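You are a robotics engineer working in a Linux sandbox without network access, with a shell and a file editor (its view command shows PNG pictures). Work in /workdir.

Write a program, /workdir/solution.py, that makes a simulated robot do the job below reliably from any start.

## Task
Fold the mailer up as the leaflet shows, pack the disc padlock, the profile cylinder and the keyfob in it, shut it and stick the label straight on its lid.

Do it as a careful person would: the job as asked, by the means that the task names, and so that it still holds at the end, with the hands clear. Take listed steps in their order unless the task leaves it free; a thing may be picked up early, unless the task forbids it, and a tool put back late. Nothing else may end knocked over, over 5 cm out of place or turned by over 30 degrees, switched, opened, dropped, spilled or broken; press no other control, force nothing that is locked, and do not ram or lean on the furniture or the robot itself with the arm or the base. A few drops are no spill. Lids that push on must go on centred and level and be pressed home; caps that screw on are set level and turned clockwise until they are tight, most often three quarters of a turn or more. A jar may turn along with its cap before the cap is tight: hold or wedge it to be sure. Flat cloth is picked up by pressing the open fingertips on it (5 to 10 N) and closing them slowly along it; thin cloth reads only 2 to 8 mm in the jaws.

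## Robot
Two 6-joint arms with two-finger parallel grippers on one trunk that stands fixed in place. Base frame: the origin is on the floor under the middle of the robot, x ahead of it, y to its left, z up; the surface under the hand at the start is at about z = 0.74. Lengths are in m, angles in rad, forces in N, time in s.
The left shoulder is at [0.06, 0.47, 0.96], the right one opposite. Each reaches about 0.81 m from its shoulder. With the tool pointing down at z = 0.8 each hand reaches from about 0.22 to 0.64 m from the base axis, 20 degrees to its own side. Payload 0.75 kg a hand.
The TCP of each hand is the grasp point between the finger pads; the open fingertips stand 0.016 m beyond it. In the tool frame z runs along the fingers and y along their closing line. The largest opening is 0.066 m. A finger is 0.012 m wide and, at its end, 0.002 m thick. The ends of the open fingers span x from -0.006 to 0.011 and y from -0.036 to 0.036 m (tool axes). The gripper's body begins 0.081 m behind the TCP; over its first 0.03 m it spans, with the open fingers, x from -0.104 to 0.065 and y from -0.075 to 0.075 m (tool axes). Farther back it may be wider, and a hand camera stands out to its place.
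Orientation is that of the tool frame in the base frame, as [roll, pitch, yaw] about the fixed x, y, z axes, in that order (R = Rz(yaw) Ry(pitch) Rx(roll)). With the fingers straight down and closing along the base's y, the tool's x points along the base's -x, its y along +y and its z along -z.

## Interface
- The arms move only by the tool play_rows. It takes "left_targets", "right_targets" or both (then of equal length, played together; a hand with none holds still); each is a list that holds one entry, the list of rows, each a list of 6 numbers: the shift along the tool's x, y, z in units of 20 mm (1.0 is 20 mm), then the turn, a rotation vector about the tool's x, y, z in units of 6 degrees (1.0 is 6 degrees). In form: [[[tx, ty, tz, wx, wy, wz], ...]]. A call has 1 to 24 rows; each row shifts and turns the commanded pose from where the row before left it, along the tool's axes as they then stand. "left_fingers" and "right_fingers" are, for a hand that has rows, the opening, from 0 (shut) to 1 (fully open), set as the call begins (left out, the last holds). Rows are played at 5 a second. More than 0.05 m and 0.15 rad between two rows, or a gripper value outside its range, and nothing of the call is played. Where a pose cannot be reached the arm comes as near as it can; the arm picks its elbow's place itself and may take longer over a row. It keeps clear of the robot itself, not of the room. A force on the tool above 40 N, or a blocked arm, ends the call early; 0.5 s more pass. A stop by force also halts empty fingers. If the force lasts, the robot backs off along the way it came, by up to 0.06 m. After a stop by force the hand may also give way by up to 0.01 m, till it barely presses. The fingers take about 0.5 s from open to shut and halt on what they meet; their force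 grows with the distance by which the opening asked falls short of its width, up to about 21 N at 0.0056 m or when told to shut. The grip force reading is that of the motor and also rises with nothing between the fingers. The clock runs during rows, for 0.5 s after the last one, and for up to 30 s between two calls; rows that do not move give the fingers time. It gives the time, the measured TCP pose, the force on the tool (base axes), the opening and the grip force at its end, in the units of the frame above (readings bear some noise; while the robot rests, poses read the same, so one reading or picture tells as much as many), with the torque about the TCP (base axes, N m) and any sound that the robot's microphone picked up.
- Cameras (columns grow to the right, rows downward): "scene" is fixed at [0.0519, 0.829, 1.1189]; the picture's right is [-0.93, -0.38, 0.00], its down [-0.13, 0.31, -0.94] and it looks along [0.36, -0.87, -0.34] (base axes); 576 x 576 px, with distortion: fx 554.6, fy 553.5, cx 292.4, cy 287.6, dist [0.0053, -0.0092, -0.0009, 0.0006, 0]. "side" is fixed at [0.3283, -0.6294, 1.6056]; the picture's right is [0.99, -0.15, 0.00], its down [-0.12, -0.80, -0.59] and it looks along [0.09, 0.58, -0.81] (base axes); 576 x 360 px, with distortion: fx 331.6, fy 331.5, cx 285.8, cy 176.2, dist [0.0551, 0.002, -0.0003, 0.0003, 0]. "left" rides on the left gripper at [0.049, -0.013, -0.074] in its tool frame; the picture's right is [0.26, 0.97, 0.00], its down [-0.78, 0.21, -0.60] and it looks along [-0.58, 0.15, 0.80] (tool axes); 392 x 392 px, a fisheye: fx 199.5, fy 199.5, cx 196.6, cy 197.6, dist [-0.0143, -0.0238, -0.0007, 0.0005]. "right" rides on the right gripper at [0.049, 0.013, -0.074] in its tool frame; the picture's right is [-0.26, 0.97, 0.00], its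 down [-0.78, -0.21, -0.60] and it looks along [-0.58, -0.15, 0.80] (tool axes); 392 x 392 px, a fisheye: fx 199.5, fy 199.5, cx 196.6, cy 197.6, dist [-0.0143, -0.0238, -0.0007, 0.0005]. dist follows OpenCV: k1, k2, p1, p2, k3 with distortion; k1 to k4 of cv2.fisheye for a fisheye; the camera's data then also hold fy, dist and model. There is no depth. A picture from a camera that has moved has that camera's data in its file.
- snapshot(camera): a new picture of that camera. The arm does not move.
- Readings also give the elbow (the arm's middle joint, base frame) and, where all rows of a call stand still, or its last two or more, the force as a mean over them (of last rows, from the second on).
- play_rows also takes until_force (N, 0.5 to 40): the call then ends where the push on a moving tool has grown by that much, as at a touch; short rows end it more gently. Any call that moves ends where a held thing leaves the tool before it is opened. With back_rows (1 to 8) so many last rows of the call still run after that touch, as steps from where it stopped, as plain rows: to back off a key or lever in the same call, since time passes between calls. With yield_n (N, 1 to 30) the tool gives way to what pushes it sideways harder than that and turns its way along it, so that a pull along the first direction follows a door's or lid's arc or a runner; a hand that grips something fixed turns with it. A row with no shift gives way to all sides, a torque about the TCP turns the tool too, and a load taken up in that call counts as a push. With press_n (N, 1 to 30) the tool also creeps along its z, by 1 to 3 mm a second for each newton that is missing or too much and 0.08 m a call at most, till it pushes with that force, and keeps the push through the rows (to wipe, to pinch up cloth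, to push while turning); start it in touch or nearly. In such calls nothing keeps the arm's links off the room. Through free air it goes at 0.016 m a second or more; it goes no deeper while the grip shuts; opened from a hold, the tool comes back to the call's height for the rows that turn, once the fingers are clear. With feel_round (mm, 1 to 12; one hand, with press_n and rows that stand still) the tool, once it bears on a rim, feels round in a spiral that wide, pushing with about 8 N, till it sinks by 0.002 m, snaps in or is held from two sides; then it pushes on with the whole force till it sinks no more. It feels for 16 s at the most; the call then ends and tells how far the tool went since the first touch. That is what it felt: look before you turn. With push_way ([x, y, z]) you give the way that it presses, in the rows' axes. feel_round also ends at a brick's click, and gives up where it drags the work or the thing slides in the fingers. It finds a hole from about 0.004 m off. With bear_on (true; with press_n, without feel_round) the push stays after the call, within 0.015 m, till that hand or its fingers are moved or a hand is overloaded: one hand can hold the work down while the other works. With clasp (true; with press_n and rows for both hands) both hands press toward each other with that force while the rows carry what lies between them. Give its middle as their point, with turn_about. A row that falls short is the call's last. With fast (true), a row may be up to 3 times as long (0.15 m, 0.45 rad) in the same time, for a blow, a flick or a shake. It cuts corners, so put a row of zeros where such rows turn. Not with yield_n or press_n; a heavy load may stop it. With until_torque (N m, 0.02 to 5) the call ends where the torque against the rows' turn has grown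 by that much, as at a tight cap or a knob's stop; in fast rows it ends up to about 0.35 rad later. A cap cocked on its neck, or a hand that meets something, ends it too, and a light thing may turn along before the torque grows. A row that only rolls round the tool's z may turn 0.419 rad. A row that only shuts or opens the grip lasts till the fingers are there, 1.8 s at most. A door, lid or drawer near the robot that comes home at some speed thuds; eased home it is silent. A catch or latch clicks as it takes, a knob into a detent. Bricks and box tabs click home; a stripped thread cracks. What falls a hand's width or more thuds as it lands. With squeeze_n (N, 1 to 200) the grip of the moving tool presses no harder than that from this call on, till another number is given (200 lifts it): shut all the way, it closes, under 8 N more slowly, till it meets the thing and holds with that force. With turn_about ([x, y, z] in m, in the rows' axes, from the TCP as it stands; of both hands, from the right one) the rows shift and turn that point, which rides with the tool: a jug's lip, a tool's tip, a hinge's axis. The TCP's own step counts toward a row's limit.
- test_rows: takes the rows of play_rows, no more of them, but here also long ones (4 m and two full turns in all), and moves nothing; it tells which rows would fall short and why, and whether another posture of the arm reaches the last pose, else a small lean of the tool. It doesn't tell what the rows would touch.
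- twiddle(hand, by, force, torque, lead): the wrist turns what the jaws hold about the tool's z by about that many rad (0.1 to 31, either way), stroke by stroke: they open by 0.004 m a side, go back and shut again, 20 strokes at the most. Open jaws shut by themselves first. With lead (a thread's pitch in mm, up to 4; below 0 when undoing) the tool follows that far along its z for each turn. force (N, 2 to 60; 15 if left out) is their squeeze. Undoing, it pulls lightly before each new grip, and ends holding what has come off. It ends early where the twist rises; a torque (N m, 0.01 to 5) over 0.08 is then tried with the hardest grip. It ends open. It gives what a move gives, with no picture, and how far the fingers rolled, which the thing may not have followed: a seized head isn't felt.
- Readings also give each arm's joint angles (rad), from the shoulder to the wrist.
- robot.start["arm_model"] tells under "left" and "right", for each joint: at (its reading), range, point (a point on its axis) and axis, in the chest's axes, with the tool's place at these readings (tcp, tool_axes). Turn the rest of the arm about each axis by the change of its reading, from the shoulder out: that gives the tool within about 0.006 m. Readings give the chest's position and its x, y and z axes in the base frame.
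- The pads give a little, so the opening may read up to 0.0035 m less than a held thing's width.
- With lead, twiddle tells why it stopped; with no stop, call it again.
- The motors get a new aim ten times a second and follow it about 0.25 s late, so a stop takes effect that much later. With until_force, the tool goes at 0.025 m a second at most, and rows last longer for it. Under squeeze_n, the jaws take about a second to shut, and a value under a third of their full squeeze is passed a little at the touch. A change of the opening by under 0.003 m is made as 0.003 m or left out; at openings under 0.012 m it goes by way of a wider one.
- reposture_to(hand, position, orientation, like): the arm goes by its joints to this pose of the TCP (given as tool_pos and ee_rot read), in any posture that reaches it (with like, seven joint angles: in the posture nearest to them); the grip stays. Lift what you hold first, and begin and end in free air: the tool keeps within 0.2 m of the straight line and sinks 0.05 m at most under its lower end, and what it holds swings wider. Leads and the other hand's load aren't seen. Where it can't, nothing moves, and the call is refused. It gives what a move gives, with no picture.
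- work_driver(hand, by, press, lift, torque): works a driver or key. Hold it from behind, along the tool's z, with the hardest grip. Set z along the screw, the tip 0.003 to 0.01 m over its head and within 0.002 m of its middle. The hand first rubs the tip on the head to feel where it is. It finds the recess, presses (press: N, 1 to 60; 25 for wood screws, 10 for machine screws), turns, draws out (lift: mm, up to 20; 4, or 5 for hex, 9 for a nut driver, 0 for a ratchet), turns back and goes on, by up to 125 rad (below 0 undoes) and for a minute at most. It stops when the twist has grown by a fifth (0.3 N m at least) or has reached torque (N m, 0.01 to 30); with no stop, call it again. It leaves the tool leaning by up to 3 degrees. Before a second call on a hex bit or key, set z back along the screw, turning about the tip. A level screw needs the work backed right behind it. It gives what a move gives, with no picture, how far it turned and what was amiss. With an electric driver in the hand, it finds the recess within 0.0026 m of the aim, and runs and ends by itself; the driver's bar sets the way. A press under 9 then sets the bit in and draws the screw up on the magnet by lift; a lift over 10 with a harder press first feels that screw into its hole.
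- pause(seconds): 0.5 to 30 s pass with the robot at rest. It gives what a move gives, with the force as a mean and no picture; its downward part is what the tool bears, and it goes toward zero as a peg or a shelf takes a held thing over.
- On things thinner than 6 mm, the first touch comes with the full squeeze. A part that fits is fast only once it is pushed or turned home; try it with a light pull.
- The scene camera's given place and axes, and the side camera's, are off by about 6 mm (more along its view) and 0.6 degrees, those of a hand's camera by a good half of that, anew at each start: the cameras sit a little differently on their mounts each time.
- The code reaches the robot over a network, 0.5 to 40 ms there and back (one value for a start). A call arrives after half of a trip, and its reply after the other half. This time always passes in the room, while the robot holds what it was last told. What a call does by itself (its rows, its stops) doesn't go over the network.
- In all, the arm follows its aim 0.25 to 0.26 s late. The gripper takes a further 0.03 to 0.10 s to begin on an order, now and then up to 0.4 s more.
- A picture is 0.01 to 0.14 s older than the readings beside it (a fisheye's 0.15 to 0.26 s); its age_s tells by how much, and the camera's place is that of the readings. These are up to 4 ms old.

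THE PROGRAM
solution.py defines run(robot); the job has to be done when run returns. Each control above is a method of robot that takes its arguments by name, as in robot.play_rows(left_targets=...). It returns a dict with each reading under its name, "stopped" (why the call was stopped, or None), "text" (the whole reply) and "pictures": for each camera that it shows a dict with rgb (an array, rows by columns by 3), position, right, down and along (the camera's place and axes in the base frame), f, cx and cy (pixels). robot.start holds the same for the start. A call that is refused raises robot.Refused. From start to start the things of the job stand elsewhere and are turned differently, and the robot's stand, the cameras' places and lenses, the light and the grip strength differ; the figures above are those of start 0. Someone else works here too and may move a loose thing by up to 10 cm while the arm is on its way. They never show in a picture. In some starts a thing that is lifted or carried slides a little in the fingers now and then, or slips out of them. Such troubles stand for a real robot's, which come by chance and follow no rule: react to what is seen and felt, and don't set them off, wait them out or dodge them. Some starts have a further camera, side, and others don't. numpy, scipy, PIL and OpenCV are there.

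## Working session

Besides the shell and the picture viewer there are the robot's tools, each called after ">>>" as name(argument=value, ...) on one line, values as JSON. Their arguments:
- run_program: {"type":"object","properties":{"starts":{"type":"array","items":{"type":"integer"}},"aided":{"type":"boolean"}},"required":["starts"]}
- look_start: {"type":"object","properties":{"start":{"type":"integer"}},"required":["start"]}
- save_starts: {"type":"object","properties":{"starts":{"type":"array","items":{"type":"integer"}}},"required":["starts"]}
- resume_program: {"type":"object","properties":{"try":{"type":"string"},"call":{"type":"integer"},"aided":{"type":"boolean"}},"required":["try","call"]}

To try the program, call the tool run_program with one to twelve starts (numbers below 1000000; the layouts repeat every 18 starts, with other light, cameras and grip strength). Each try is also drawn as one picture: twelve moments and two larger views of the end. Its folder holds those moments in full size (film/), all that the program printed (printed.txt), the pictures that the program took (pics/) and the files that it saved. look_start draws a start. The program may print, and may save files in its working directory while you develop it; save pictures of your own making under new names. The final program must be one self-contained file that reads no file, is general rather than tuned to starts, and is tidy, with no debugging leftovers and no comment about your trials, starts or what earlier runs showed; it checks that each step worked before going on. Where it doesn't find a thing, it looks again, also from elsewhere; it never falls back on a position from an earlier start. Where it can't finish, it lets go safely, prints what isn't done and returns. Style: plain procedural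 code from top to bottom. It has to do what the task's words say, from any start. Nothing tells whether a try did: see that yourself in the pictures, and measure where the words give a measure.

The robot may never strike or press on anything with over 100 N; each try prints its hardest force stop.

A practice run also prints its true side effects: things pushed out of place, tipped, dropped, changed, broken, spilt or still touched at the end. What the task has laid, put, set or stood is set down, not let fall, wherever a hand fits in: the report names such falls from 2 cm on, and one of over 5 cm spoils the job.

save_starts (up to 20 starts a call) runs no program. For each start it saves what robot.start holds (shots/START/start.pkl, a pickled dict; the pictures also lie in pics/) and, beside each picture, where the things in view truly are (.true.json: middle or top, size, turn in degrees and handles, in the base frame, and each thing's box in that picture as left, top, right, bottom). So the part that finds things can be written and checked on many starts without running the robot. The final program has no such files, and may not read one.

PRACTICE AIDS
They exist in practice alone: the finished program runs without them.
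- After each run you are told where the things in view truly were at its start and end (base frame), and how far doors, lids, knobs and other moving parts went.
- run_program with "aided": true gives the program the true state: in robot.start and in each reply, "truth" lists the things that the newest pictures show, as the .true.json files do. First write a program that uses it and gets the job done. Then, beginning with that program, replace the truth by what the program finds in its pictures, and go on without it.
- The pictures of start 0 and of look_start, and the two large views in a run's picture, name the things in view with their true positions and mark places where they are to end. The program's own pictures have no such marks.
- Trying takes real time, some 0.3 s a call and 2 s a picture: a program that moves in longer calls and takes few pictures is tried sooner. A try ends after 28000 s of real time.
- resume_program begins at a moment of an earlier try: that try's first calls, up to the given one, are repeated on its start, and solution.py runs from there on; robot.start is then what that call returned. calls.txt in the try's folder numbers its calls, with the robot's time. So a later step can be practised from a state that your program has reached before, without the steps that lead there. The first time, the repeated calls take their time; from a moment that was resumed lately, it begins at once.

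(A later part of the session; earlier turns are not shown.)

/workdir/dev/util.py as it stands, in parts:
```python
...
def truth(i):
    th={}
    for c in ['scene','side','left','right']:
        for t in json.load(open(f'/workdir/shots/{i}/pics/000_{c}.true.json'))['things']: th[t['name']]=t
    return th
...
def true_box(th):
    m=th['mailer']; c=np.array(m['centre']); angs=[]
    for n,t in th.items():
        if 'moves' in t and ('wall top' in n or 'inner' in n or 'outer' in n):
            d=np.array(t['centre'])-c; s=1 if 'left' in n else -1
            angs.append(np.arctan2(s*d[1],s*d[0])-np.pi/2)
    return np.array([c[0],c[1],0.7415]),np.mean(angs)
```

```bash
cd /workdir/src && cat c_arm.py d_see.py
```

```text
# ---------------------------------------------------------------- the arms
# The joints are soft, so each command is set ahead of the aim by what friction, weight and a wanted push take up.

USED = [0, 1, 3, 4, 5, 6]
RUB = np.array([2.4, 3.0, 3.0, 2.3, 3.8, 3.0]) / 1000
RUB_PER_LOAD = np.array([0, 1.25, 1.1, 2.5, 0, 0]) / 1000
SAG = np.array([0, 2.05, 2.0, 9.2, 4.5, 5.0]) / 1000
STIFFNESS = np.array([43, 265, 227, 78, 37, 10.4])
DOWN = np.diag([-1.0, 1.0, -1.0])
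TIP = np.array([4, 0, 16]) * MM
OPENING = 0.066


def learn_arm(model):
    shoulder_height = UP * S['now']['chest position'][2]
    return {'at': np.array(model['at'])[USED], 'range': np.array(model['range'])[USED],
            'point': np.array(model['point'])[USED] + shoulder_height, 'axis': unit(np.array(model['axis'])[USED]),
            'tool': pose(model['tcp'] + shoulder_height, nearest_rotation(np.array(model['tool_axes']).T))}


def forward(hand, q):
    """Tool pose, its Jacobian and the joints' places."""
    arm, T, points, axes = S['arm'][hand], np.eye(4), [], []
    for point, axis, change in zip(arm['point'], arm['axis'], q - arm['at']):
        points.append(apply(T, point))
        axes.append(T[:3, :3] @ axis)
        R = turn(axis * change)
        T = T @ pose(point - R @ point, R)
    T, points, axes = T @ arm['tool'], np.array(points), np.array(axes)
    return T, np.r_[np.cross(axes, T[:3, 3] - points).T, axes.T], points


def inverse(hand, T, q):
    """Joint angles near q for the pose T, and by how much they miss it."""
    limits = S['arm'][hand]['range']
    for _ in range(40):
        A, J, _ = forward(hand, q)
        miss = gap(A, T)
        if np.abs(miss).max() < 2e-5:
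            break
        step = np.linalg.solve(J.T @ J + 1e-5 * np.eye(6), J.T @ miss)
        q = np.clip(q + step * min(1, 0.4 / np.abs(step).max()), limits[:, 0], limits[:, 1])
    return q, np.linalg.norm(miss[:3]) + 0.1 * np.linalg.norm(miss[3:])


def weight_torques(hand, q):
    T, J, points = forward(hand, q)
    torques = np.zeros(6)
    for centre, count, weight in ((points[2], 2, 7.85), (points[4], 4, 6.87), (apply(T, [-0.01, 0, -0.1]), 6, 8.83)):
        torques[:count] += weight * np.cross(J[3:, :count].T, centre - points[:count]) @ UP * -1
    return torques


def reading(hand):
    return pose(S['now'][hand + '_tool_pos'], Rotation.from_euler('xyz', S['now'][hand + '_ee_rot']).as_matrix())


def read_joints(hand):
    return inverse(hand, reading(hand), np.array(S['now'][hand + '_joint angles'])[USED])[0]


def width(hand):
    return S['now'][hand + '_gripper_width']


def true_pose(hand, q):
    return nudge(forward(hand, q + S['x'][OFFSETS[hand]])[0], S['x'][FOOT[hand]])


def true_joints(hand, T, q):
    offsets = S['x'][OFFSETS[hand]]
    q, miss = inverse(hand, nudge(T, -S['x'][FOOT[hand]]), q + offsets)
    return q - offsets, miss


def where(hand):
    return true_pose(hand, read_joints(hand))


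def aim(hand):
    return true_pose(hand, S['q'][hand])


def take_over(hand, commanded):
    """Go on from where the hand stands, with its command at this pose."""
    q = S['q'][hand] = read_joints(hand)
    torques = weight_torques(hand, q)
    lead = inverse(hand, commanded, q)[0] + SAG * torques - q
    S['commanded'][hand] = commanded
    S['way'][hand] = np.clip(lead / (RUB + RUB_PER_LOAD * abs(torques)), -1, 1)


def repose(hand, T, q=None):
    q = true_joints(hand, T, S['q'][hand] if q is None else q)[0]
    T = forward(hand, q)[0]
    S['now'] = S['robot'].reposture_to(hand=hand, position=T[:3, 3].tolist(), like=np.insert(q, 2, 0).tolist(),
                                       orientation=Rotation.from_matrix(T[:3, :3]).as_euler('xyz').tolist())
    take_over(hand, T)


def subdivide(paths, step, turn_step):
    """Cut the hands' paths into equally many steps."""
    count = max(len(path) for path in paths.values())
    paths = {hand: path + path[-1:] * (count - len(path)) for hand, path in paths.items()}
    fine = {hand: [] for hand in paths}
    for k in range(1, count):
        gaps = np.array([gap(path[k - 1], path[k]) for path in paths.values()])
        size = max(np.linalg.norm(gaps[:, :3], axis=1).max() / step, np.linalg.norm(gaps[:, 3:], axis=1).max() / turn_step)
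        n = max(1, int(np.ceil(size)))
        for hand, path in paths.items():
            fine[hand] += [blend(path[k - 1], path[k], (i + 1) / n) for i in range(n)]
    return fine


def row(A, B):
    D = inv(A) @ B
    return np.r_[D[:3, 3] / 0.02, np.degrees(rotvec(D[:3, :3])) / 6].tolist()


def go(paths, fingers={}, step=0.03, rest=0, **options):
    """Move the hands' true poses along the paths; False where the robot stopped short."""
    paths = {hand: [aim(hand)] + (path if isinstance(path, list) else [path]) for hand, path in paths.items()}
    commands = {}
    for hand, path in subdivide(paths, step, 0.11).items():
        commands[hand] = [S['commanded'][hand]]
        for T in path:
            q, miss = true_joints(hand, T, S['q'][hand])
            trace('reach', hand, T, q, miss)
            torques = weight_torques(hand, q)
            S['way'][hand] = np.clip(S['way'][hand] + (q - S['q'][hand]) / 0.001, -1, 1)
            S['q'][hand] = q
            commands[hand].append(forward(hand, q + S['way'][hand] * (RUB + RUB_PER_LOAD * abs(torques)) - SAG * torques)[0])
    commands = {hand: [S['commanded'][hand]] + path + path[-1:] * rest for hand, path in subdivide(commands, 0.049, 0.148).items()}
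    for first in range(0, len(next(iter(commands.values()))) - 1, 24):
        arguments = dict(options)
        for hand, path in commands.items():
            part = path[first:first + 25]
            arguments[hand + '_targets'] = [[row(A, B) for A, B in zip(part, part[1:])]]
            S['commanded'][hand] = part[-1]
            if hand in fingers:
                arguments[hand + '_fingers'] = float(np.clip(fingers[hand] / OPENING, 0, 1))
        S['now'] = S['robot'].play_rows(**arguments)
        trace('played')
        if S['now']['stopped'] or 'out of reach' in S['now']['text']:
            for hand in HANDS:
                take_over(hand, reading(hand))
            return False
    return True


def pushing(hand, T, force, point=TIP):
    """The pose to aim for so that a hand held up at T pushes with this force at a point of its own."""
    q = true_joints(hand, T, S['q'][hand])[0]
    J = forward(hand, q + S['x'][OFFSETS[hand]])[1]
    return true_pose(hand, q + J.T @ np.r_[force, np.cross(T[:3, :3] @ point, force)] / STIFFNESS)


def facing(hand, heading=0, back=0, out=0):
    """Fingers down, the camera looking to the lid (heading 0) or across the mailer (90), the wrist leant back and out."""
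    s = SIDE[hand]
    return box()[:3, :3] @ turn(np.radians([-s * out, -back, 0])) @ rot('z', -s * heading) @ DOWN


def spot(hand, x, y, z):
    """A point in mm in the mailer's frame, y counted towards that hand's side."""
    return apply(box(), np.array([x, SIDE[hand] * y, z]) * MM)


def placed(R, target, point=TIP):
    return pose(target - R @ point, R)


# ---------------------------------------------------------------- the hand cameras

def block(*layers):
    """Corners of a convex part from layers (z, x from, x to, y from, y to) in mm."""
    return np.array([(x, y, z) for z, x0, x1, y0, y1 in layers for x in (x0, x1) for y in (y0, y1)]) * MM


FINGER = [block((16, -1.5, 9.5, 0, 1), (-36, -20, 20, 5, 23)),
          block((-36, -20, 20, 5, 23), (-44, -24, 27.5, 6, 27), (-56, -28, 28.5, 7, 27), (-70, -24, 22, 7, 27))]
FINGER_EDGES = [((9.1, 0.37, 16), (15.6, 14.13, -16), -1, 16), ((6.6, 0, 16), (1.55, 0, 16), 1, 4),
                ((-2.6, 0.4, 11.5), (-21.25, 5.57, -40), 1, 16)]
PALM = [block((-66, -25, 35, -72, 72), (-95, -35, 38, -72, 72)), block((-88, -98, -62, -22, 22), (-130, -106, -66, -22, 22)),
        block((-110, -70, 0, -15, 15), (-130, -70, 0, -15, 15)), block((-68, 38, 60, -27, 27), (-92, 35, 65, -27, 27)),
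        block((-95, -24, 24, -24, 24), (-230, -24, 24, -24, 24))]


def finger_parts(opening):
    return [(part + [0, opening / 2, 0]) * [1, s, 1] for part in FINGER for s in (1, -1)]


def camera_pose(picture):
    return pose(picture['position'], nearest_rotation(np.stack([picture[k] for k in ('right', 'down', 'along')], 1)))


def pixels(picture, camera, points):
    Q = apply(inv(camera), points)
    radius, k = np.hypot(Q[..., 0], Q[..., 1]) + 1e-12, picture['dist']
    t = np.minimum(np.arctan2(radius, Q[..., 2]), 1.5)
    scale = t * (1 + k[0] * t ** 2 + k[1] * t ** 4 + k[2] * t ** 6 + k[3] * t ** 8) / radius
    return Q[..., :2] * scale[..., None] * [picture['f'], picture['fy']] + [picture['cx'], picture['cy']]


def sample(image, uv):
    flat = uv.reshape(1, -1, 2).astype(np.float32)
    parts = [cv2.remap(image, flat[:, i:i + 30000], None, cv2.INTER_LINEAR)[0] for i in range(0, flat.shape[1], 30000)]
    return np.concatenate(parts).reshape(uv.shape[:-1] + image.shape[2:])


def picture_of(hand):
    picture = dict(S['robot'].snapshot(camera=hand)['pictures'][hand])
    picture.update(hand=hand, q=read_joints(hand), opening=width(hand),
                   other=(read_joints(OTHER[hand]), width(OTHER[hand])))
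    S['mount'].setdefault(hand, inv(reading(hand)) @ camera_pose(picture))
    trace('picture', picture)
    return picture


def camera_of(picture):
    return true_pose(picture['hand'], picture['q']) @ S['mount'][picture['hand']]


def clear_view(picture):
    """Mask of the pixels that neither hand hides."""
    hand, mask = picture['hand'], np.zeros(picture['rgb'].shape[:2], np.uint8)
    cv2.circle(mask, (int(picture['cx']), int(picture['cy'])), 205, 1, -1)
    mask[352:] = 0
    other = inv(true_pose(hand, picture['q'])) @ true_pose(OTHER[hand], picture['other'][0])
    parts = finger_parts(picture['opening']) + [apply(other, part) for part in finger_parts(picture['other'][1]) + PALM]
    t = np.linspace(0, 1, 5)[:, None, None, None]
    for part in parts:
        uv = pixels(picture, S['mount'][hand], (part[:, None] * t + part[None] * (1 - t)).reshape(-1, 3))
        if (np.linalg.norm(uv - [picture['cx'], picture['cy']], axis=1) < 215).any():
            cv2.fillConvexPoly(mask, cv2.convexHull(uv.astype(np.int32)), 0)
    return cv2.erode(mask, np.ones((7, 7), np.uint8), borderValue=0)


def cardness(picture):
    """High on card, low on the table and the fingers."""
    return cv2.GaussianBlur(picture['rgb'].astype(np.float32), (0, 0), 0.6) @ np.float32([1.0, 0.3, -0.8])


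def find_edges(image, mask, uv, normals, reach, either_way=False):
    """How far along its normal each point has the image's best fall, and how strong that is."""
    steps = np.arange(-reach - 1.5, reach + 1.6, 0.5)
    line = uv[:, None] + steps[:, None] * normals[:, None]
    values = sample(image, line)
    fall, steps = (values[:, :-4] - values[:, 4:]) * sample(mask, line)[:, 2:-2], steps[2:-2]
    fall = np.where(np.reshape(either_way, (-1, 1)), abs(fall), fall)
    k = (fall * np.exp(-0.5 * (steps / reach) ** 2))[:, 1:-1].argmax(1) + 1
    before, best, after = (fall[np.arange(len(k)), k + i] for i in (-1, 0, 1))
    offsets = steps[k] + np.clip(0.25 * (after - before) / np.maximum(2 * best - before - after, 1e-3), -0.5, 0.5)
    return offsets, np.where(abs(offsets) < reach, best, 0)


def across(picture, camera, points, tangents):
    """Pixels of points on edges, the edges' normals there, and how a point's motion moves it along that normal."""
    uv = pixels(picture, camera, points)
    slopes = np.stack([pixels(picture, camera, points + step * 1e-5) - uv for step in np.eye(3)], -1) / 1e-5
    along = np.einsum('nij,nj->ni', slopes, tangents)
    normals = unit(np.c_[along[:, 1], -along[:, 0]])
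    return uv, normals, np.einsum('ni,nij->nj', normals, slopes)


def robust_step(J, offsets, prior, away, noise):
    """Least squares step that shrugs off stray edges; 'away' is how far the estimate already lies from the prior's mean."""
    step = np.zeros(J.shape[1])
    for scale in (4, 2, 1, 1):
        weights = 1 / (1 + ((offsets - J @ step) / (noise * scale)) ** 2) / (2 * noise) ** 2
        normal = (J.T * weights) @ J
        covariance = np.linalg.solve(np.eye(len(step)) + prior @ normal, prior)
        step = covariance @ (J.T @ (weights * (offsets + J @ away))) - away
    return step, covariance


def fit_mount(hand, pictures):
    """Find how the camera sits on the hand from the outline of its own fingers against the card."""
    given, shift = S['mount'][hand], np.zeros(6)
    for reach in (20, 12, 8, 5, 3, 2):
        camera, rows, offsets = nudge(given, shift), [], []
        for picture in pictures:
            image = cv2.GaussianBlur(-picture['rgb'][..., 0].astype(np.float32), (0, 0), 0.7)
            for s in (1, -1):
                for a, b, sign, count in FINGER_EDGES:
                    a, b = ((np.array(p) * MM + [0, picture['opening'] / 2, 0]) * [1, s, 1] for p in (a, b))
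                    points = np.linspace(a, b, count + 1)[1:]
                    uv, normals, slopes = across(picture, camera, points, np.tile(-s * sign * (b - a), (count, 1)))
                    found, strength = find_edges(image, np.ones(image.shape, np.uint8), uv, normals, reach)
                    rows.append(-np.c_[slopes, np.cross(points - camera[:3, 3], slopes)][strength > 35])
                    offsets.append(found[strength > 35])
        prior = np.diag([0.004] * 3 + [0.004] * 3) ** 2
        shift += robust_step(np.concatenate(rows), np.concatenate(offsets), prior, shift, max(0.25, reach / 8))[0]
    S['mount'][hand] = nudge(given, shift)


def make_rim():
    """Points along the panels' outlines and the slots: panel, place, outward normal, and whether it is a slot."""
    rim = []
    for i, name in enumerate(NAMES):
        outline = PANELS[name][3]
        for a, b in zip(outline, np.roll(outline, -1, 0)):
            count, along = max(1, int(np.linalg.norm(b - a) / 0.004)), unit(b - a)
            rim += [np.r_[i, a + (b - a) * (k + 0.5) / count, along[1], -along[0], 0] for k in range(count)]
    for slot in SLOTS:
        for s in (1, -1):
            rim += [np.r_[0, slot + [x * MM, s * 0.0024], 0, -s, 1] for x in (-9, -4.5, 0, 4.5, 9)]
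            rim += [np.r_[0, slot + [s * 0.0128, 0], -s, 0, 1]] * 2
    return np.array(rim)


RIM = make_rim()


def card_along(frames, eye, points, own):
    """How far from the eye, as a share of the way to each point, the first panel other than the point's own lies."""
    nearest = np.full(len(points), np.inf)
    for i, name in enumerate(NAMES):
        back = inv(frames[name])
        start, ends = apply(back, eye), apply(back, points)
        share = start[2] / (start[2] - ends[:, 2] + 1e-12)
        hit = (share > 0) & (own != i) & inside(PANELS[name][3], start + share[:, None] * (ends - start))
        nearest[hit] = np.minimum(nearest[hit], share[hit])
    return nearest


def visible_edges(eye):
    """The mailer's edges as seen from the eye: panel, point, direction (card on its one side), and whether card lies behind."""
    frames, own, slot = panel_frames(), RIM[:, 0].astype(int), RIM[:, 5] > 0
    T = np.array([frames[name] for name in NAMES])[own]
    points = T[:, :3, 3] + np.einsum('nij,nj->ni', T[:, :3, :2], RIM[:, 1:3])
    outward = np.einsum('nij,nj->ni', T[:, :3, :2], RIM[:, 3:5])
    near_face = T[:, :3, 2] * np.sign(((eye - points) * T[:, :3, 2]).sum(1))[:, None]
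    far_edge = (((points - eye) * outward).sum(1) > 0) | slot
    tangents = np.cross(outward, near_face)
    points = points + near_face * np.where(far_edge, CARD / 2, -CARD / 2)[:, None]
    distance = np.linalg.norm(points - eye, axis=1)
    beside = points + unit(np.cross(tangents, eye - points)) * -0.004
    hidden = card_along(frames, eye, points, own) < 1 - 0.008 / distance
    behind = (card_along(frames, eye, beside, own) - 1) * distance
    keep = ~hidden & (slot | (behind > 0.012))
    return own[keep], points[keep], tangents[keep], (np.isfinite(behind) & ~slot)[keep]


def fit_mailer(picture, reaches=(10, 6, 4, 3, 2)):
    """Correct the arm's, the mailer's and the folds' estimates by one picture; gives the share of the edges that fit."""
    hand, count = picture['hand'], len(S['x'])
    image, mask = cardness(picture), clear_view(picture)
    start, wobble = S['x'].copy(), np.zeros(6)
    prior = np.diag(np.r_[np.zeros(count), [0.0008] * 3, [0.003] * 3] ** 2)
    prior[:count, :count] = S['P']
    for reach in reaches:
        camera, frames = nudge(camera_of(picture), wobble), panel_frames()
        own, points, tangents, on_card = visible_edges(camera[:3, 3])
        uv, normals, slopes = across(picture, camera, points, tangents)
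        offsets, strength = find_edges(image, mask, uv, normals, reach, on_card)
        seen = sample(mask, uv) > 0
        J = np.zeros((len(points), count + 6))
        J[:, count:] = -np.c_[slopes, np.cross(points - camera[:3, 3], slopes)]
        T, joint_motion, _ = forward(hand, picture['q'] + S['x'][OFFSETS[hand]])
        J[:, OFFSETS[hand]] = -np.c_[slopes, np.cross(points - T[:3, 3], slopes)] @ joint_motion
        J[:, FOOT[hand]] = -slopes
        J[:, PLACE] = np.c_[slopes[:, :2], np.cross(points - box()[:3, 3], slopes)[:, 2]]
        for i, name in enumerate(NAMES):
            while name != 'base':
                parent, point, axis, _ = PANELS[name]
                arms = points[own == i] - apply(frames[name], point)
                J[own == i, FOLD[name]] = np.cross(arms, slopes[own == i]) @ frames[name][:3, :3] @ axis
                name = parent
        good = seen & (strength > np.where(on_card, 5, 14))
        step, covariance = robust_step(J[good], offsets[good], prior, np.r_[S['x'] - start, wobble], max(0.4, reach / 6))
        S['x'] += step[:count]
        wobble += step[count:]
    S['P'] = (covariance + covariance.T)[:count, :count] / 2
    fits = good & (abs(offsets - J @ step) < 1.2)
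    trace('fit', picture, uv, seen, fits, on_card, mask, wobble)
    return fits[seen & ~on_card].mean() if (seen & ~on_card).any() else 0.0


def begin(robot):
    spread = np.r_[np.radians([1, 0.4, 0.4, 3, 2, 2.5]), 0.008, 0.004, 0.001]
    S.update(robot=robot, now=robot.start, q={}, commanded={}, way={}, mount={}, x=np.zeros(21 + len(NAMES)),
             P=np.diag(np.r_[spread, spread, 0.03, 0.03, 0.1, np.zeros(len(NAMES))] ** 2))
    S['arm'] = {hand: learn_arm(robot.start['arm_model'][hand]) for hand in HANDS}
    for hand in HANDS:
        take_over(hand, reading(hand))
```

```bash
cd /workdir/src && cat z_dbg.py e_act.py x_cal.py x7.py; ls /workdir /workdir/runs /workdir/dev /workdir/v
```

```text
import pickle
np.set_printoptions(precision=4, suppress=True, linewidth=200)
LOG = []
def state(): return {k: pickle.loads(pickle.dumps(v)) for k, v in S.items() if k not in ('robot', 'now')}
def trace(what, *a):
    if what == 'reach':
        hand, T, q, miss = a
        lim = S['arm'][hand]['range']
        if miss > 0.002: print('   UNREACHABLE', hand, np.round(T[:3, 3], 3), round(miss, 4), np.round(q, 2))
        elif (np.minimum(q - lim[:, 0], lim[:, 1] - q) < 0.07).any() or abs(q - S['q'][hand]).max() > 0.45: print('   NEAR LIMIT/JUMP', hand, np.round(q, 2))
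    elif what == 'played':
        r = S['now']
        extra = [l for l in r['text'].split('\n') if not l.startswith(('clock', 'left_', 'right_', 'chest', 'left joints', 'right joints', 'stops so far', 'stopped in'))]
        if extra or r['stopped']: print('   !', r['clock'], r['stopped'], extra)
        LOG.append(('move', {k: v for k, v in r.items() if k not in ('pictures', 'truth')}, {h: S['q'][h].copy() for h in HANDS}))
    elif what == 'picture':
        LOG.append(('picture', a[0], state(), S['now']['clock']))
    elif what == 'fit':
        picture, uv, seen, fits, on_card, mask, wobble = a
        im = cv2.resize(picture['rgb'][:, :, ::-1], None, fx=2, fy=2)
        im[cv2.resize(mask, None, fx=2, fy=2) == 0] //= 2
        for u, f, c in zip(uv[seen], fits[seen], on_card[seen]): cv2.circle(im, (int(u[0] * 2 + 1), int(u[1] * 2 + 1)), 1, ((255, 200, 0) if c else (0, 255, 0)) if f else ((255, 0, 255) if c else (0, 0, 255)), -1)
        S['nfit'] = S.get('nfit', 0) + 1
        cv2.imwrite('fit%03d.jpg' % S['nfit'], im); S['wobble'] = wobble
def dump(): pickle.dump(LOG, open('log.pkl', 'wb'))
def short(n): return n[7:].replace('front wall', 'front').replace('back wall', 'back').replace('tuck flap', 'tuck').replace('lid wing', 'wing')
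def tell(tag='', cams=('scene',)):
    t = {}
    for cam in cams:
        r = S['robot'].snapshot(camera=cam); t.update({x['name']: x for x in r.get('truth', [])})
    m = t.get('mailer', {}); S['truth'] = t
    A = {short(n): v['now'] for n, v in t.items() if 'moves' in v and short(n) in FOLD}
    LOG.append(('truth', A, m, S['now']['clock']))
    print(tag, 't', S['now']['clock'], m.get('centre'), m.get('yaw'), m.get('tilt'), {n: round(v) for n, v in A.items() if abs(v) > 0.9})
    return A
def true_place(things):
    t = {x['name']: x for x in things}; c = np.array(t['mailer']['centre'])
    return c[0], c[1], np.radians(t['mailer']['yaw'] + 90)
def show(hand, tag=''):
    D = gap(aim(hand), where(hand)); r = S['now']
    print(tag, hand[0], 't', r['clock'], 'tip', np.round(apply(inv(box()) @ where(hand), TIP) * 1000, 1), 'real-aim', np.round(D[:3] * 1000, 1), np.round(np.degrees(D[3:]), 1), 'F', r[hand + '_ft_force'], 'w', width(hand))


# ---------------------------------------------------------------- working the card

def fingertip(R, towards, opening):
    """The inner edge of the fingertip that lies on that side."""
    return TIP + [0, np.sign(R[:, 1] @ towards) * opening / 2, 0]


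def crease(name, changed={}):
    """A point on the panel's crease and the crease's direction."""
    frame = panel_frames(changed)[name]
    return apply(frame, PANELS[name][1]), frame[:3, :3] @ PANELS[name][2]


def on_panel(name, degrees, x, y, lift=0.0):
    """Where the blank's point (x, y), lifted off the card's middle plane, is with the panel folded so far (mm)."""
    return apply(panel_frames({name: degrees})[name], np.array([x, y, lift]) * MM)


def hold(hand, R, target, force=12, opening=0.04):
    T = placed(R, target)
    go({hand: [nudge(T, UP * 0.03), nudge(T, UP * 0.004)]}, {hand: opening})
    go({hand: [T, pushing(hand, T, -UP * force)]}, step=0.004)
    S['held'][hand] = T


def let_go(hand, rise=0.05):
    T = S['held'].pop(hand)
    go({hand: [T, nudge(T, UP * 0.004), nudge(T, UP * rise)]})


def flick(hand, name, x, y, R, degrees, force=5, opening=OPENING):
    """Raise a panel that lies flat by the friction of a fingertip against its edge."""
    point, axis = crease(name)
    edge = on_panel(name, 0, x, y, -0.5)
    outward = unit(edge - point - axis * ((edge - point) @ axis))
    tip = fingertip(R, outward, opening)
    T = placed(R, edge, tip)
    go({hand: [nudge(T, outward * 0.006 + UP * 0.03), nudge(T, outward * 0.005 + UP * 0.004)]}, {hand: opening})
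    go({hand: [pushing(hand, nudge(T, outward * 0.004), -UP * 1.5, tip), pushing(hand, T, -UP * 1.5 - outward * force, tip)]}, step=0.004, rest=1)
    show(hand, 'edge')
    path = []
    for a in np.r_[2, 4, np.linspace(8, degrees, int(degrees / 6))]:
        radial = turn(axis * np.radians(a)) @ outward
        T = placed(R, on_panel(name, a, x, y, -0.5), tip)
        path.append(pushing(hand, T, -radial * force + np.cross(axis, radial) * 1.0, tip))
    go({hand: path})
    show(hand, 'top'); tell('flicked')
    go({hand: [T, nudge(T, radial * 0.012)]})


def bend(hand, name, x, y, R, tip, start, end, opening=None):
    """Push a panel's outer face with a fingertip at the blank's point (x, y) from one fold angle to another and back."""
    steps = np.linspace(start, end, int(abs(end - start) / 8) + 2)
    return go({hand: [placed(R, on_panel(name, a, x, y, -3), tip) for a in steps]}, {} if opening is None else {hand: opening})


def calibrate(robot):
    begin(robot); S['held'] = {}
    S['x'][PLACE] = true_place(robot.start['truth'])
    for hand, s in SIDE.items(): repose(hand, pose([0.36, s * 0.3, 0.95], DOWN))
    c = box()[:3, 3]
    for hand, s in SIDE.items():
        pictures = []
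        for x, y, z, heading, out, opening in ((0.08, 0.05, 0.19, 0, 10, 0.066), (0.10, 0.10, 0.15, 90, 0, 0.066), (0.06, 0.13, 0.08, 90, 30, 0.033), (0.06, 0.16, 0.08, 0, 35, 0.066)):
            go({hand: pose(c + [x, s * y, z], box()[:3, :3].T @ facing(hand, heading, 0, out))}, {hand: opening}, rest=2)
            pictures.append(picture_of(hand))
        fit_mount(hand, pictures)
        print(hand, [round(float(fit_mailer(p, (30, 25, 15, 8, 5, 3, 2) if k < 2 else (15, 8, 5, 3, 2))), 2) for k, p in enumerate(pictures)], np.round(np.degrees(S['x'][OFFSETS[hand]]), 1))
        go({hand: [nudge(aim(hand), UP * 0.05), pose([0.38, s * 0.25, 0.92], DOWN)]})
def look(hand, T=None, reaches=(12, 8, 5, 3, 2)):
    if T is not None: go({hand: T}, rest=2)
    share = fit_mailer(picture_of(hand), reaches)
    print('look', hand, round(float(share), 2), np.round(S['x'][PLACE], 4), {n: round(angle(n)) for n in NAMES if abs(angle(n)) > 1})
def drag(x, y, yaw, at=(95, 125)):
    start = S['x'][PLACE].copy(); grips = {}
    for hand in HANDS: grips[hand] = placed(box()[:3, :3].T @ facing(hand, 0, 0, 10), spot(hand, at[0], at[1], 3))
    go({h: [nudge(T, UP * 0.05), nudge(T, UP * 0.004)] for h, T in grips.items()}, {h: 0 for h in HANDS})
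    go({h: [T, pushing(h, T, -UP * 8)] for h, T in grips.items()}, step=0.004)
    local = {h: inv(box()) @ T for h, T in grips.items()}; paths = {h: [] for h in HANDS}
    for t in np.linspace(0, 1, 9)[1:]:
        S['x'][PLACE] = start + t * (np.array([x, y, yaw]) - start)
        for h in HANDS: paths[h].append(pushing(h, box() @ local[h], -UP * 8))
    go(paths, step=0.015)
    for h in HANDS: show(h, 'dragged')
    go({h: [box() @ T, nudge(box() @ T, UP * 0.005), nudge(box() @ T, UP * 0.06)] for h, T in local.items()})
    may_have_slid(0.008)
def wait(s): S['now'] = S['robot'].pause(seconds=s)
def run(robot):
    calibrate(robot)
    hold('right', facing('right', 90, 0, 35), spot('right', 85, 25, 3), opening=0.02)
    name = 'left back ear'
    flick('left', name, 90, 158.4, facing('left', 0, 0, 25), 80); A = tell('released')
    R = facing('left', 0, 0, 45)
    go({'left': [placed(R, on_panel(name, 55, 90, 195)), placed(R, on_panel(name, 10, 90, 185))]})
    go({'left': placed(R, on_panel(name, 10, 90, 185))}, {'left': 0}, rest=3)
    go({'left': placed(R, on_panel(name, 15, 90, 148, -3))})
    for a in (105, 120, 135, 150, 165, 180):
        bend('left', name, 90, 148, R, TIP, 20, a); show('left'); tell('at %d' % a)
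        bend('left', name, 90, 148, R, TIP, a, 20); tell('back')
    wait(30); tell('later'); wait(30); tell('later')
    bend('left', name, 90, 148, R, TIP, 20, 150)
    for k in range(3): wait(20); tell('held')
    bend('left', name, 90, 148, R, TIP, 150, 20); tell('back')
    for k in range(3): wait(20); tell('later')
    dump()
/workdir:
dev
pics
runs
shots
solution.py
src
start0
v

/workdir/dev:
dbg.py
e1.py
e2.py
e3.py
e4.py
e5.py
grip0.py
kin0.py
lib0.py
model1.py
mov0.py
rect.py
t1.py
t10.py
t11.py
t12.py
t13.py
t14.py
t15.py
t2.py
t3.py
t4.py
t5.py
t6.py
t7.py
t8.py
t9.py
util.py
vis0.py

/workdir/runs:
002_start0
003_start0
004_start0
005_start0
005_start13
005_start8
006_start0
007_start0
008_start1
008_start11
008_start14
008_start8
009_start8
010_start8
011_start8

/workdir/v:
a.png
a1.png
a11.png
a14.png
a8.png
all_side0.png
all_side1.png
cal1.png
fit001.jpg
fit002.jpg
fit003.jpg
fit004.jpg
fit005.jpg
fit006.jpg
fit007.jpg
fit008.jpg
fit009.jpg
fit010.jpg
fit011.jpg
fit012.jpg
fit013.jpg
fit014.jpg
fit015.jpg
fit016.jpg
fit017.jpg
fit018.jpg
fit019.jpg
fit020.jpg
fit021.jpg
fit022.jpg
fit023.jpg
fit024.jpg
fit025.jpg
fit026.jpg
fit027.jpg
fit028.jpg
fit029.jpg
fit030.jpg
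fit031.jpg
fit032.jpg
fit033.jpg
fit034.jpg
fit035.jpg
fit036.jpg
fit037.jpg
fit038.jpg
fit039.jpg
fit040.jpg
fit041.jpg
fit042.jpg
fit043.jpg
fit044.jpg
fit045.jpg
fit046.jpg
fit047.jpg
fit048.jpg
fit049.jpg
fit050.jpg
fit051.jpg
fit052.jpg
fit053.jpg
fit054.jpg
fit055.jpg
fit056.jpg
fit057.jpg
fit058.jpg
fit059.jpg
fit060.jpg
fit061.jpg
fit062.jpg
fit063.jpg
fit064.jpg
fit065.jpg
fit066.jpg
fit067.jpg
fit068.jpg
fit069.jpg
fit070.jpg
fit071.jpg
fit072.jpg
fit073.jpg
fit074.jpg
fit075.jpg
fit076.jpg
fit077.jpg
fit078.jpg
fit079.jpg
fit080.jpg
fits.pkl
fits2.pkl
left.png
mount.pkl
rect.npy
right.png
scene.png
side.png
```

View /workdir/start0/pics/000_scene.png

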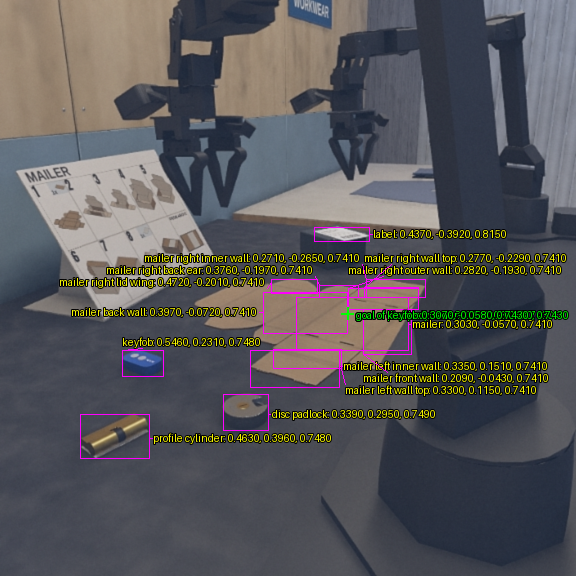

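View /workdir/start0/pics/000_side.png

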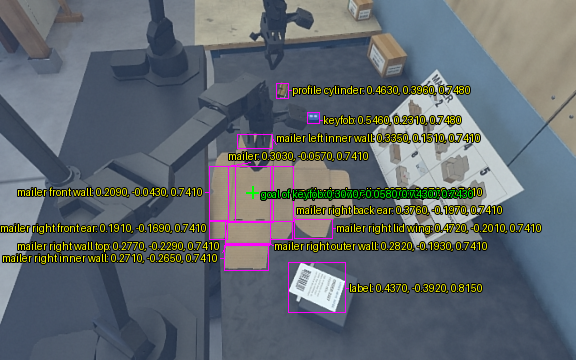

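```bash
cd /workdir; cat dev/util.py; ls shots/0 shots/0/* | head -30; cat shots/0/pics/*scene.true.json 2>/dev/null | head -c 5000; ls runs/011_start8 runs/011_start8/film
```

```text
import numpy as np, cv2, json, pickle
from scipy.spatial.transform import Rotation as Rot
def load(path):
    c=json.load(open(path+'.json'))
    for k in ('position','right','down','along','dist'): c[k]=np.array(c[k],float)
    c['rgb']=cv2.imread(path+'.png')[:,:,::-1].copy()
    return c
def camR(c):
    R=np.stack([c['right'],c['down'],c['along']],1)
    u,_,v=np.linalg.svd(R); return u@v
def proj_cam(c,Q):
    x,y,z=Q[...,0],Q[...,1],Q[...,2]; d=c['dist']
    if c['model']=='fisheye':
        r=np.hypot(x,y)+1e-12; t=np.arctan2(r,z); t=np.minimum(t,1.5); t2=t*t
        td=t*(1+t2*(d[0]+t2*(d[1]+t2*(d[2]+t2*d[3]))))
        a,b=td*x/r,td*y/r
    else:
        z=np.maximum(z,1e-3); x=x/z; y=y/z; r2=np.minimum(x*x+y*y,3); k=1+r2*(d[0]+r2*(d[1]+r2*d[4]))
        a=x*k+2*d[2]*x*y+d[3]*(r2+2*x*x); b=y*k+d[2]*(r2+2*y*y)+2*d[3]*x*y
    return np.stack([c['f']*a+c['cx'],c['fy']*b+c['cy']],-1)
def proj(c,P,R=None,p=None):
    R=camR(c) if R is None else R; p=c['position'] if p is None else p
    return proj_cam(c,(np.asarray(P)-p)@R)
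def truth(i):
    th={}
    for c in ['scene','side','left','right']:
        for t in json.load(open(f'/workdir/shots/{i}/pics/000_{c}.true.json'))['things']: th[t['name']]=t
    return th
def Rz(a): return Rot.from_euler('z',a).as_matrix()
def true_box(th):
    m=th['mailer']; c=np.array(m['centre']); angs=[]
    for n,t in th.items():
        if 'moves' in t and ('wall top' in n or 'inner' in n or 'outer' in n):
            d=np.array(t['centre'])-c; s=1 if 'left' in n else -1
            angs.append(np.arctan2(s*d[1],s*d[0])-np.pi/2)
    return np.array([c[0],c[1],0.7415]),np.mean(angs)
shots/0/start.pkl

shots/0:
pics
start.pkl

shots/0/pics:
000_left.json
000_left.png
000_left.true.json
000_right.json
000_right.png
000_right.true.json
000_scene.json
000_scene.png
000_scene.true.json
000_side.json
000_side.png
000_side.true.json
{"time_s": 0.0, "things": [{"name": "mailer", "centre": [0.303, -0.057, 0.741], "size": [0.206, 0.123, 0.003], "yaw": -99.0, "tilt": 0, "foot_top_z": [0.74, 0.743], "box": [296, 297, 408, 350]}, {"name": "disc padlock", "centre": [0.339, 0.295, 0.749], "size": [0.056, 0.058, 0.018], "yaw": 136.0, "tilt": 0, "foot_top_z": [0.74, 0.758], "box": [223, 394, 268, 430]}, {"name": "mailer inside", "top": [0.307, -0.058, 0.743], "size": [0.162, 0.096], "yaw": -99.0}, {"name": "profile cylinder", "centre": [0.463, 0.396, 0.748], "size": [0.07, 0.033, 0.017], "yaw": 71.0, "tilt": 0, "foot_top_z": [0.74, 0.757], "box": [80, 414, 149, 458]}, {"name": "keyfob", "centre": [0.546, 0.231, 0.748], "size": [0.06, 0.036, 0.016], "yaw": -11.0, "tilt": 0, "foot_top_z": [0.74, 0.756], "box": [122, 350, 163, 376]}, {"name": "label", "centre": [0.437, -0.392, 0.815], "size": [0.076, 0.114, 0.0], "yaw": -122.0, "tilt": 0, "foot_top_z": [0.814, 0.816], "box": [314, 227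, 369, 241]}, {"name": "mailer right outer wall", "centre": [0.282, -0.193, 0.741], "moves": "turns", "axis": [-0.99, 0.15, 0.0], "pivot": [0.287, -0.159, 0.741], "now": 0.0, "shut_open": [90.0, 0.0], "box": [348, 288, 418, 309]}, {"name": "mailer right back ear", "centre": [0.376, -0.197, 0.741], "handles": [[0.369, -0.218, 0.741]], "moves": "turns", "axis": [-0.99, 0.15, 0.0], "pivot": [0.383, -0.17, 0.741], "now": 0.0, "shut_open": [90.0, 0.0], "box": [319, 285, 358, 297]}, {"name": "mailer back wall", "centre": [0.397, -0.072, 0.741], "moves": "turns", "axis": [-0.15, -0.99, 0.0], "pivot": [0.364, -0.066, 0.741], "now": -0.0, "shut_open": [90.0, 0.0], "box": [263, 292, 347, 333]}, {"name": "mailer right wall top", "centre": [0.277, -0.229, 0.741], "moves": "turns", "axis": [-0.99, 0.15, 0.0], "pivot": [0.277, -0.225, 0.741], "now": 0.0, "shut_open": [90.0, 0.0], "box": [364, 287, 418, 297]}, {"name": "mailer left inner wall", "centre": [0.335, 0.151, 0.741], "handles": [[0.339, 0.176, 0.741]], "moves": "turns", "axis": [0.99, -0.15, 0.0], "pivot": [0.33, 0.118, 0.741], "now": 0.0, "shut_open": [90.0, 0.0], "box": [250, 350, 339, 387]}, {"name": "mailer right front ear", "centre": [0.191, -0.169, 0.741], "handles": [[0.192, -0.191, 0.741]], "moves": "turns", "axis": [-0.99, 0.15, 0.0], "pivot": [0.193, -0.141, 0.741], "now": -0.0, "shut_open": [90.0, 0.0]}, {"name": "mailer front wall", "centre": [0.209, -0.043, 0.741], "moves": "turns", "axis": [0.15, 0.99, 0.0], "pivot": [0.242, -0.048, 0.741], "now": 0.0, "shut_open": [90.0, 0.0], "box": [363, 309, 411, 354]}, {"name": "mailer right inner wall", "centre": [0.271, -0.265, 0.741], "handles": [[0.267, -0.29, 0.741]], "moves": "turns", "axis": [-0.99, 0.15, 0.0], "pivot": [0.276, -0.232, 0.741], "now": 0.0, "shut_open":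 [90.0, 0.0], "box": [366, 279, 425, 297]}, {"name": "mailer left wall top", "centre": [0.33, 0.115, 0.741], "moves": "turns", "axis": [0.99, -0.15, 0.0], "pivot": [0.329, 0.111, 0.741], "now": 0.0, "shut_open": [90.0, 0.0], "box": [273, 349, 341, 368]}, {"name": "mailer right lid wing", "centre": [0.472, -0.201, 0.741], "handles": [[0.481, -0.228, 0.741]], "moves": "turns", "axis": [-0.99, 0.15, 0.0], "pivot": [0.474, -0.176, 0.741], "now": 0.0, "shut_open": [90.0, 0.0], "box": [271, 279, 317, 293]}]}runs/011_start8:
calls.txt
film
film.png
fit001.jpg
fit002.jpg
fit003.jpg
fit004.jpg
fit005.jpg
fit006.jpg
fit007.jpg
fit008.jpg
log.pkl
pics
printed.txt
solution.py

runs/011_start8/film:
00_0s.png
01_25s.png
02_43s.png
03_56s.png
04_69s.png
05_81s.png
06_100s.png
07_162s.png
08_207s.png
09_232s.png
10_273s.png
11_293s.png
```

```bash
cd /workdir/dev; cat > l1.py <<'E'
from util import *
for i in range(18):
    th=truth(i); c,a=true_box(th)
    f=lambda n:'(%.2f,%5.2f,%4d)'%(th[n]['centre'][0],th[n]['centre'][1],th[n]['yaw']) if n in th else '-'
    print('%2d box (%.2f,%5.2f,%3d)'%(i,c[0],c[1],np.degrees(a)),'pad',f('disc padlock'),'cyl',f('profile cylinder'),'fob',f('keyfob'),'label',f('label'))
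E
python3 l1.py; ls /workdir/runs/*/pics | head -50; cat /workdir/runs/011_start8/calls.txt | head -20
```

```text
 0 box (0.30,-0.06, -8) pad (0.34, 0.29, 136) cyl (0.46, 0.40,  71) fob (0.55, 0.23, -11) label (0.44,-0.39,-122)
 1 box (0.33, 0.01,-28) pad (0.65, 0.17,  54) cyl (0.37, 0.35, 133) fob (0.60, 0.35, -87) label (0.63,-0.39, -56)
 2 box (0.29,-0.01, 27) pad (0.58, 0.33,  41) cyl (0.44, 0.35, 134) fob (0.49, 0.26, -22) label (0.57,-0.32,-121)
 3 box (0.27, 0.14,-14) pad (0.44, 0.44,  42) cyl (0.48, 0.29, 109) fob (0.60, 0.20, 162) label (0.53,-0.28,-101)
 4 box (0.27, 0.14,-10) pad (0.40, 0.33,  36) cyl (0.43, 0.48, 145) fob (0.56, 0.42, 130) label (0.47,-0.29, -71)
 5 box (0.33, 0.08, 12) pad (0.54, 0.30,  28) cyl (0.52, 0.43,-169) fob (0.65, 0.29,  92) label (0.46,-0.34, -91)
 6 box (0.27,-0.01,-16) pad (0.37, 0.32,  -1) cyl (0.60, 0.25, -83) fob (0.49, 0.14,-140) label (0.53,-0.34,-102)
 7 box (0.29,-0.01, 36) pad (0.28, 0.34, 102) cyl (0.42, 0.29,  34) fob (0.59, 0.24,  98) label (0.43,-0.37, -93)
 8 box (0.30,-0.04, -3) pad (0.33, 0.38,  69) cyl (0.63, 0.30, -52) fob (0.56, 0.17,   8) label (0.46,-0.37, -82)
 9 box (0.30, 0.05, 10) pad (0.36, 0.40,  43) cyl (0.46, 0.34,   2) fob (0.56, 0.30,-168) label (0.47,-0.32, -57)
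10 box (0.30, 0.06,-34) pad (0.46, 0.39,-151) cyl (0.63, 0.40, 115) fob (0.50, 0.30,-157) label (0.47,-0.33, -83)
11 box (0.34, 0.02, 27) pad (0.41, 0.39,  44) cyl (0.48, 0.30,  14) fob (0.68, 0.32, -61) label (0.58,-0.31, -95)
12 box (0.34, 0.00, 25) pad (0.69, 0.41,  -6) cyl (0.54, 0.30, 146) fob (0.68, 0.22,  13) label (0.50,-0.33, -95)
13 box (0.28, 0.02,  3) pad (0.25, 0.35, 103) cyl (0.49, 0.28,  80) fob (0.61, 0.18,  89) label (0.45,-0.35,-114)
14 box (0.30, 0.08,  7) pad (0.53, 0.31,-169) cyl (0.41, 0.32, -10) fob (0.63, 0.39,  85) label (0.61,-0.26,-101)
15 box (0.32, 0.01, 31) pad (0.51, 0.30,  32) cyl (0.26, 0.37,-112) fob (0.63, 0.25,  68) label (0.42,-0.28,-121)
16 box (0.28, 0.03,  1) pad (0.32, 0.39, -54) cyl (0.50, 0.36,  54) fob (0.48, 0.26, -86) label (0.48,-0.38,-125)
17 box (0.28, 0.10,-32) pad (0.46, 0.31,-139) cyl (0.62, 0.41, 127) fob (0.62, 0.21, 121) label (0.52,-0.27, -94)
/workdir/runs/002_start0/pics:
000_left.json
000_left.png
000_right.json
000_right.png
000_scene.json
000_scene.png
000_side.json
000_side.png
002_right.json
002_right.png
004_right.json
004_right.png
006_right.json
006_right.png
008_right.json
008_right.png
011_right.json
011_right.png

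/workdir/runs/003_start0/pics:
000_left.json
000_left.png
000_right.json
000_right.png
000_scene.json
000_scene.png
000_side.json
000_side.png
002_scene.json
002_scene.png
004_scene.json
004_scene.png
006_scene.json
006_scene.png
007_left.json
007_left.png
009_scene.json
009_scene.png
010_left.json
010_left.png
015_left.json
015_left.png
017_left.json
017_left.png
019_left.json
019_left.png
022_left.json
022_left.png
024_left.json
1 1.3 s reposture_to
2 2.8 s reposture_to
3 5.8 s play_rows
4 5.8 s snapshot
5 9.8 s play_rows
6 9.8 s snapshot
7 11.7 s play_rows
8 11.8 s snapshot
9 15.7 s play_rows
10 15.7 s snapshot
11 18.2 s play_rows
12 20.7 s play_rows
13 20.7 s snapshot
14 24.7 s play_rows
15 24.7 s snapshot
16 26.6 s play_rows
17 26.7 s snapshot
18 30.6 s play_rows
19 30.6 s snapshot
20 33.1 s play_rows
```

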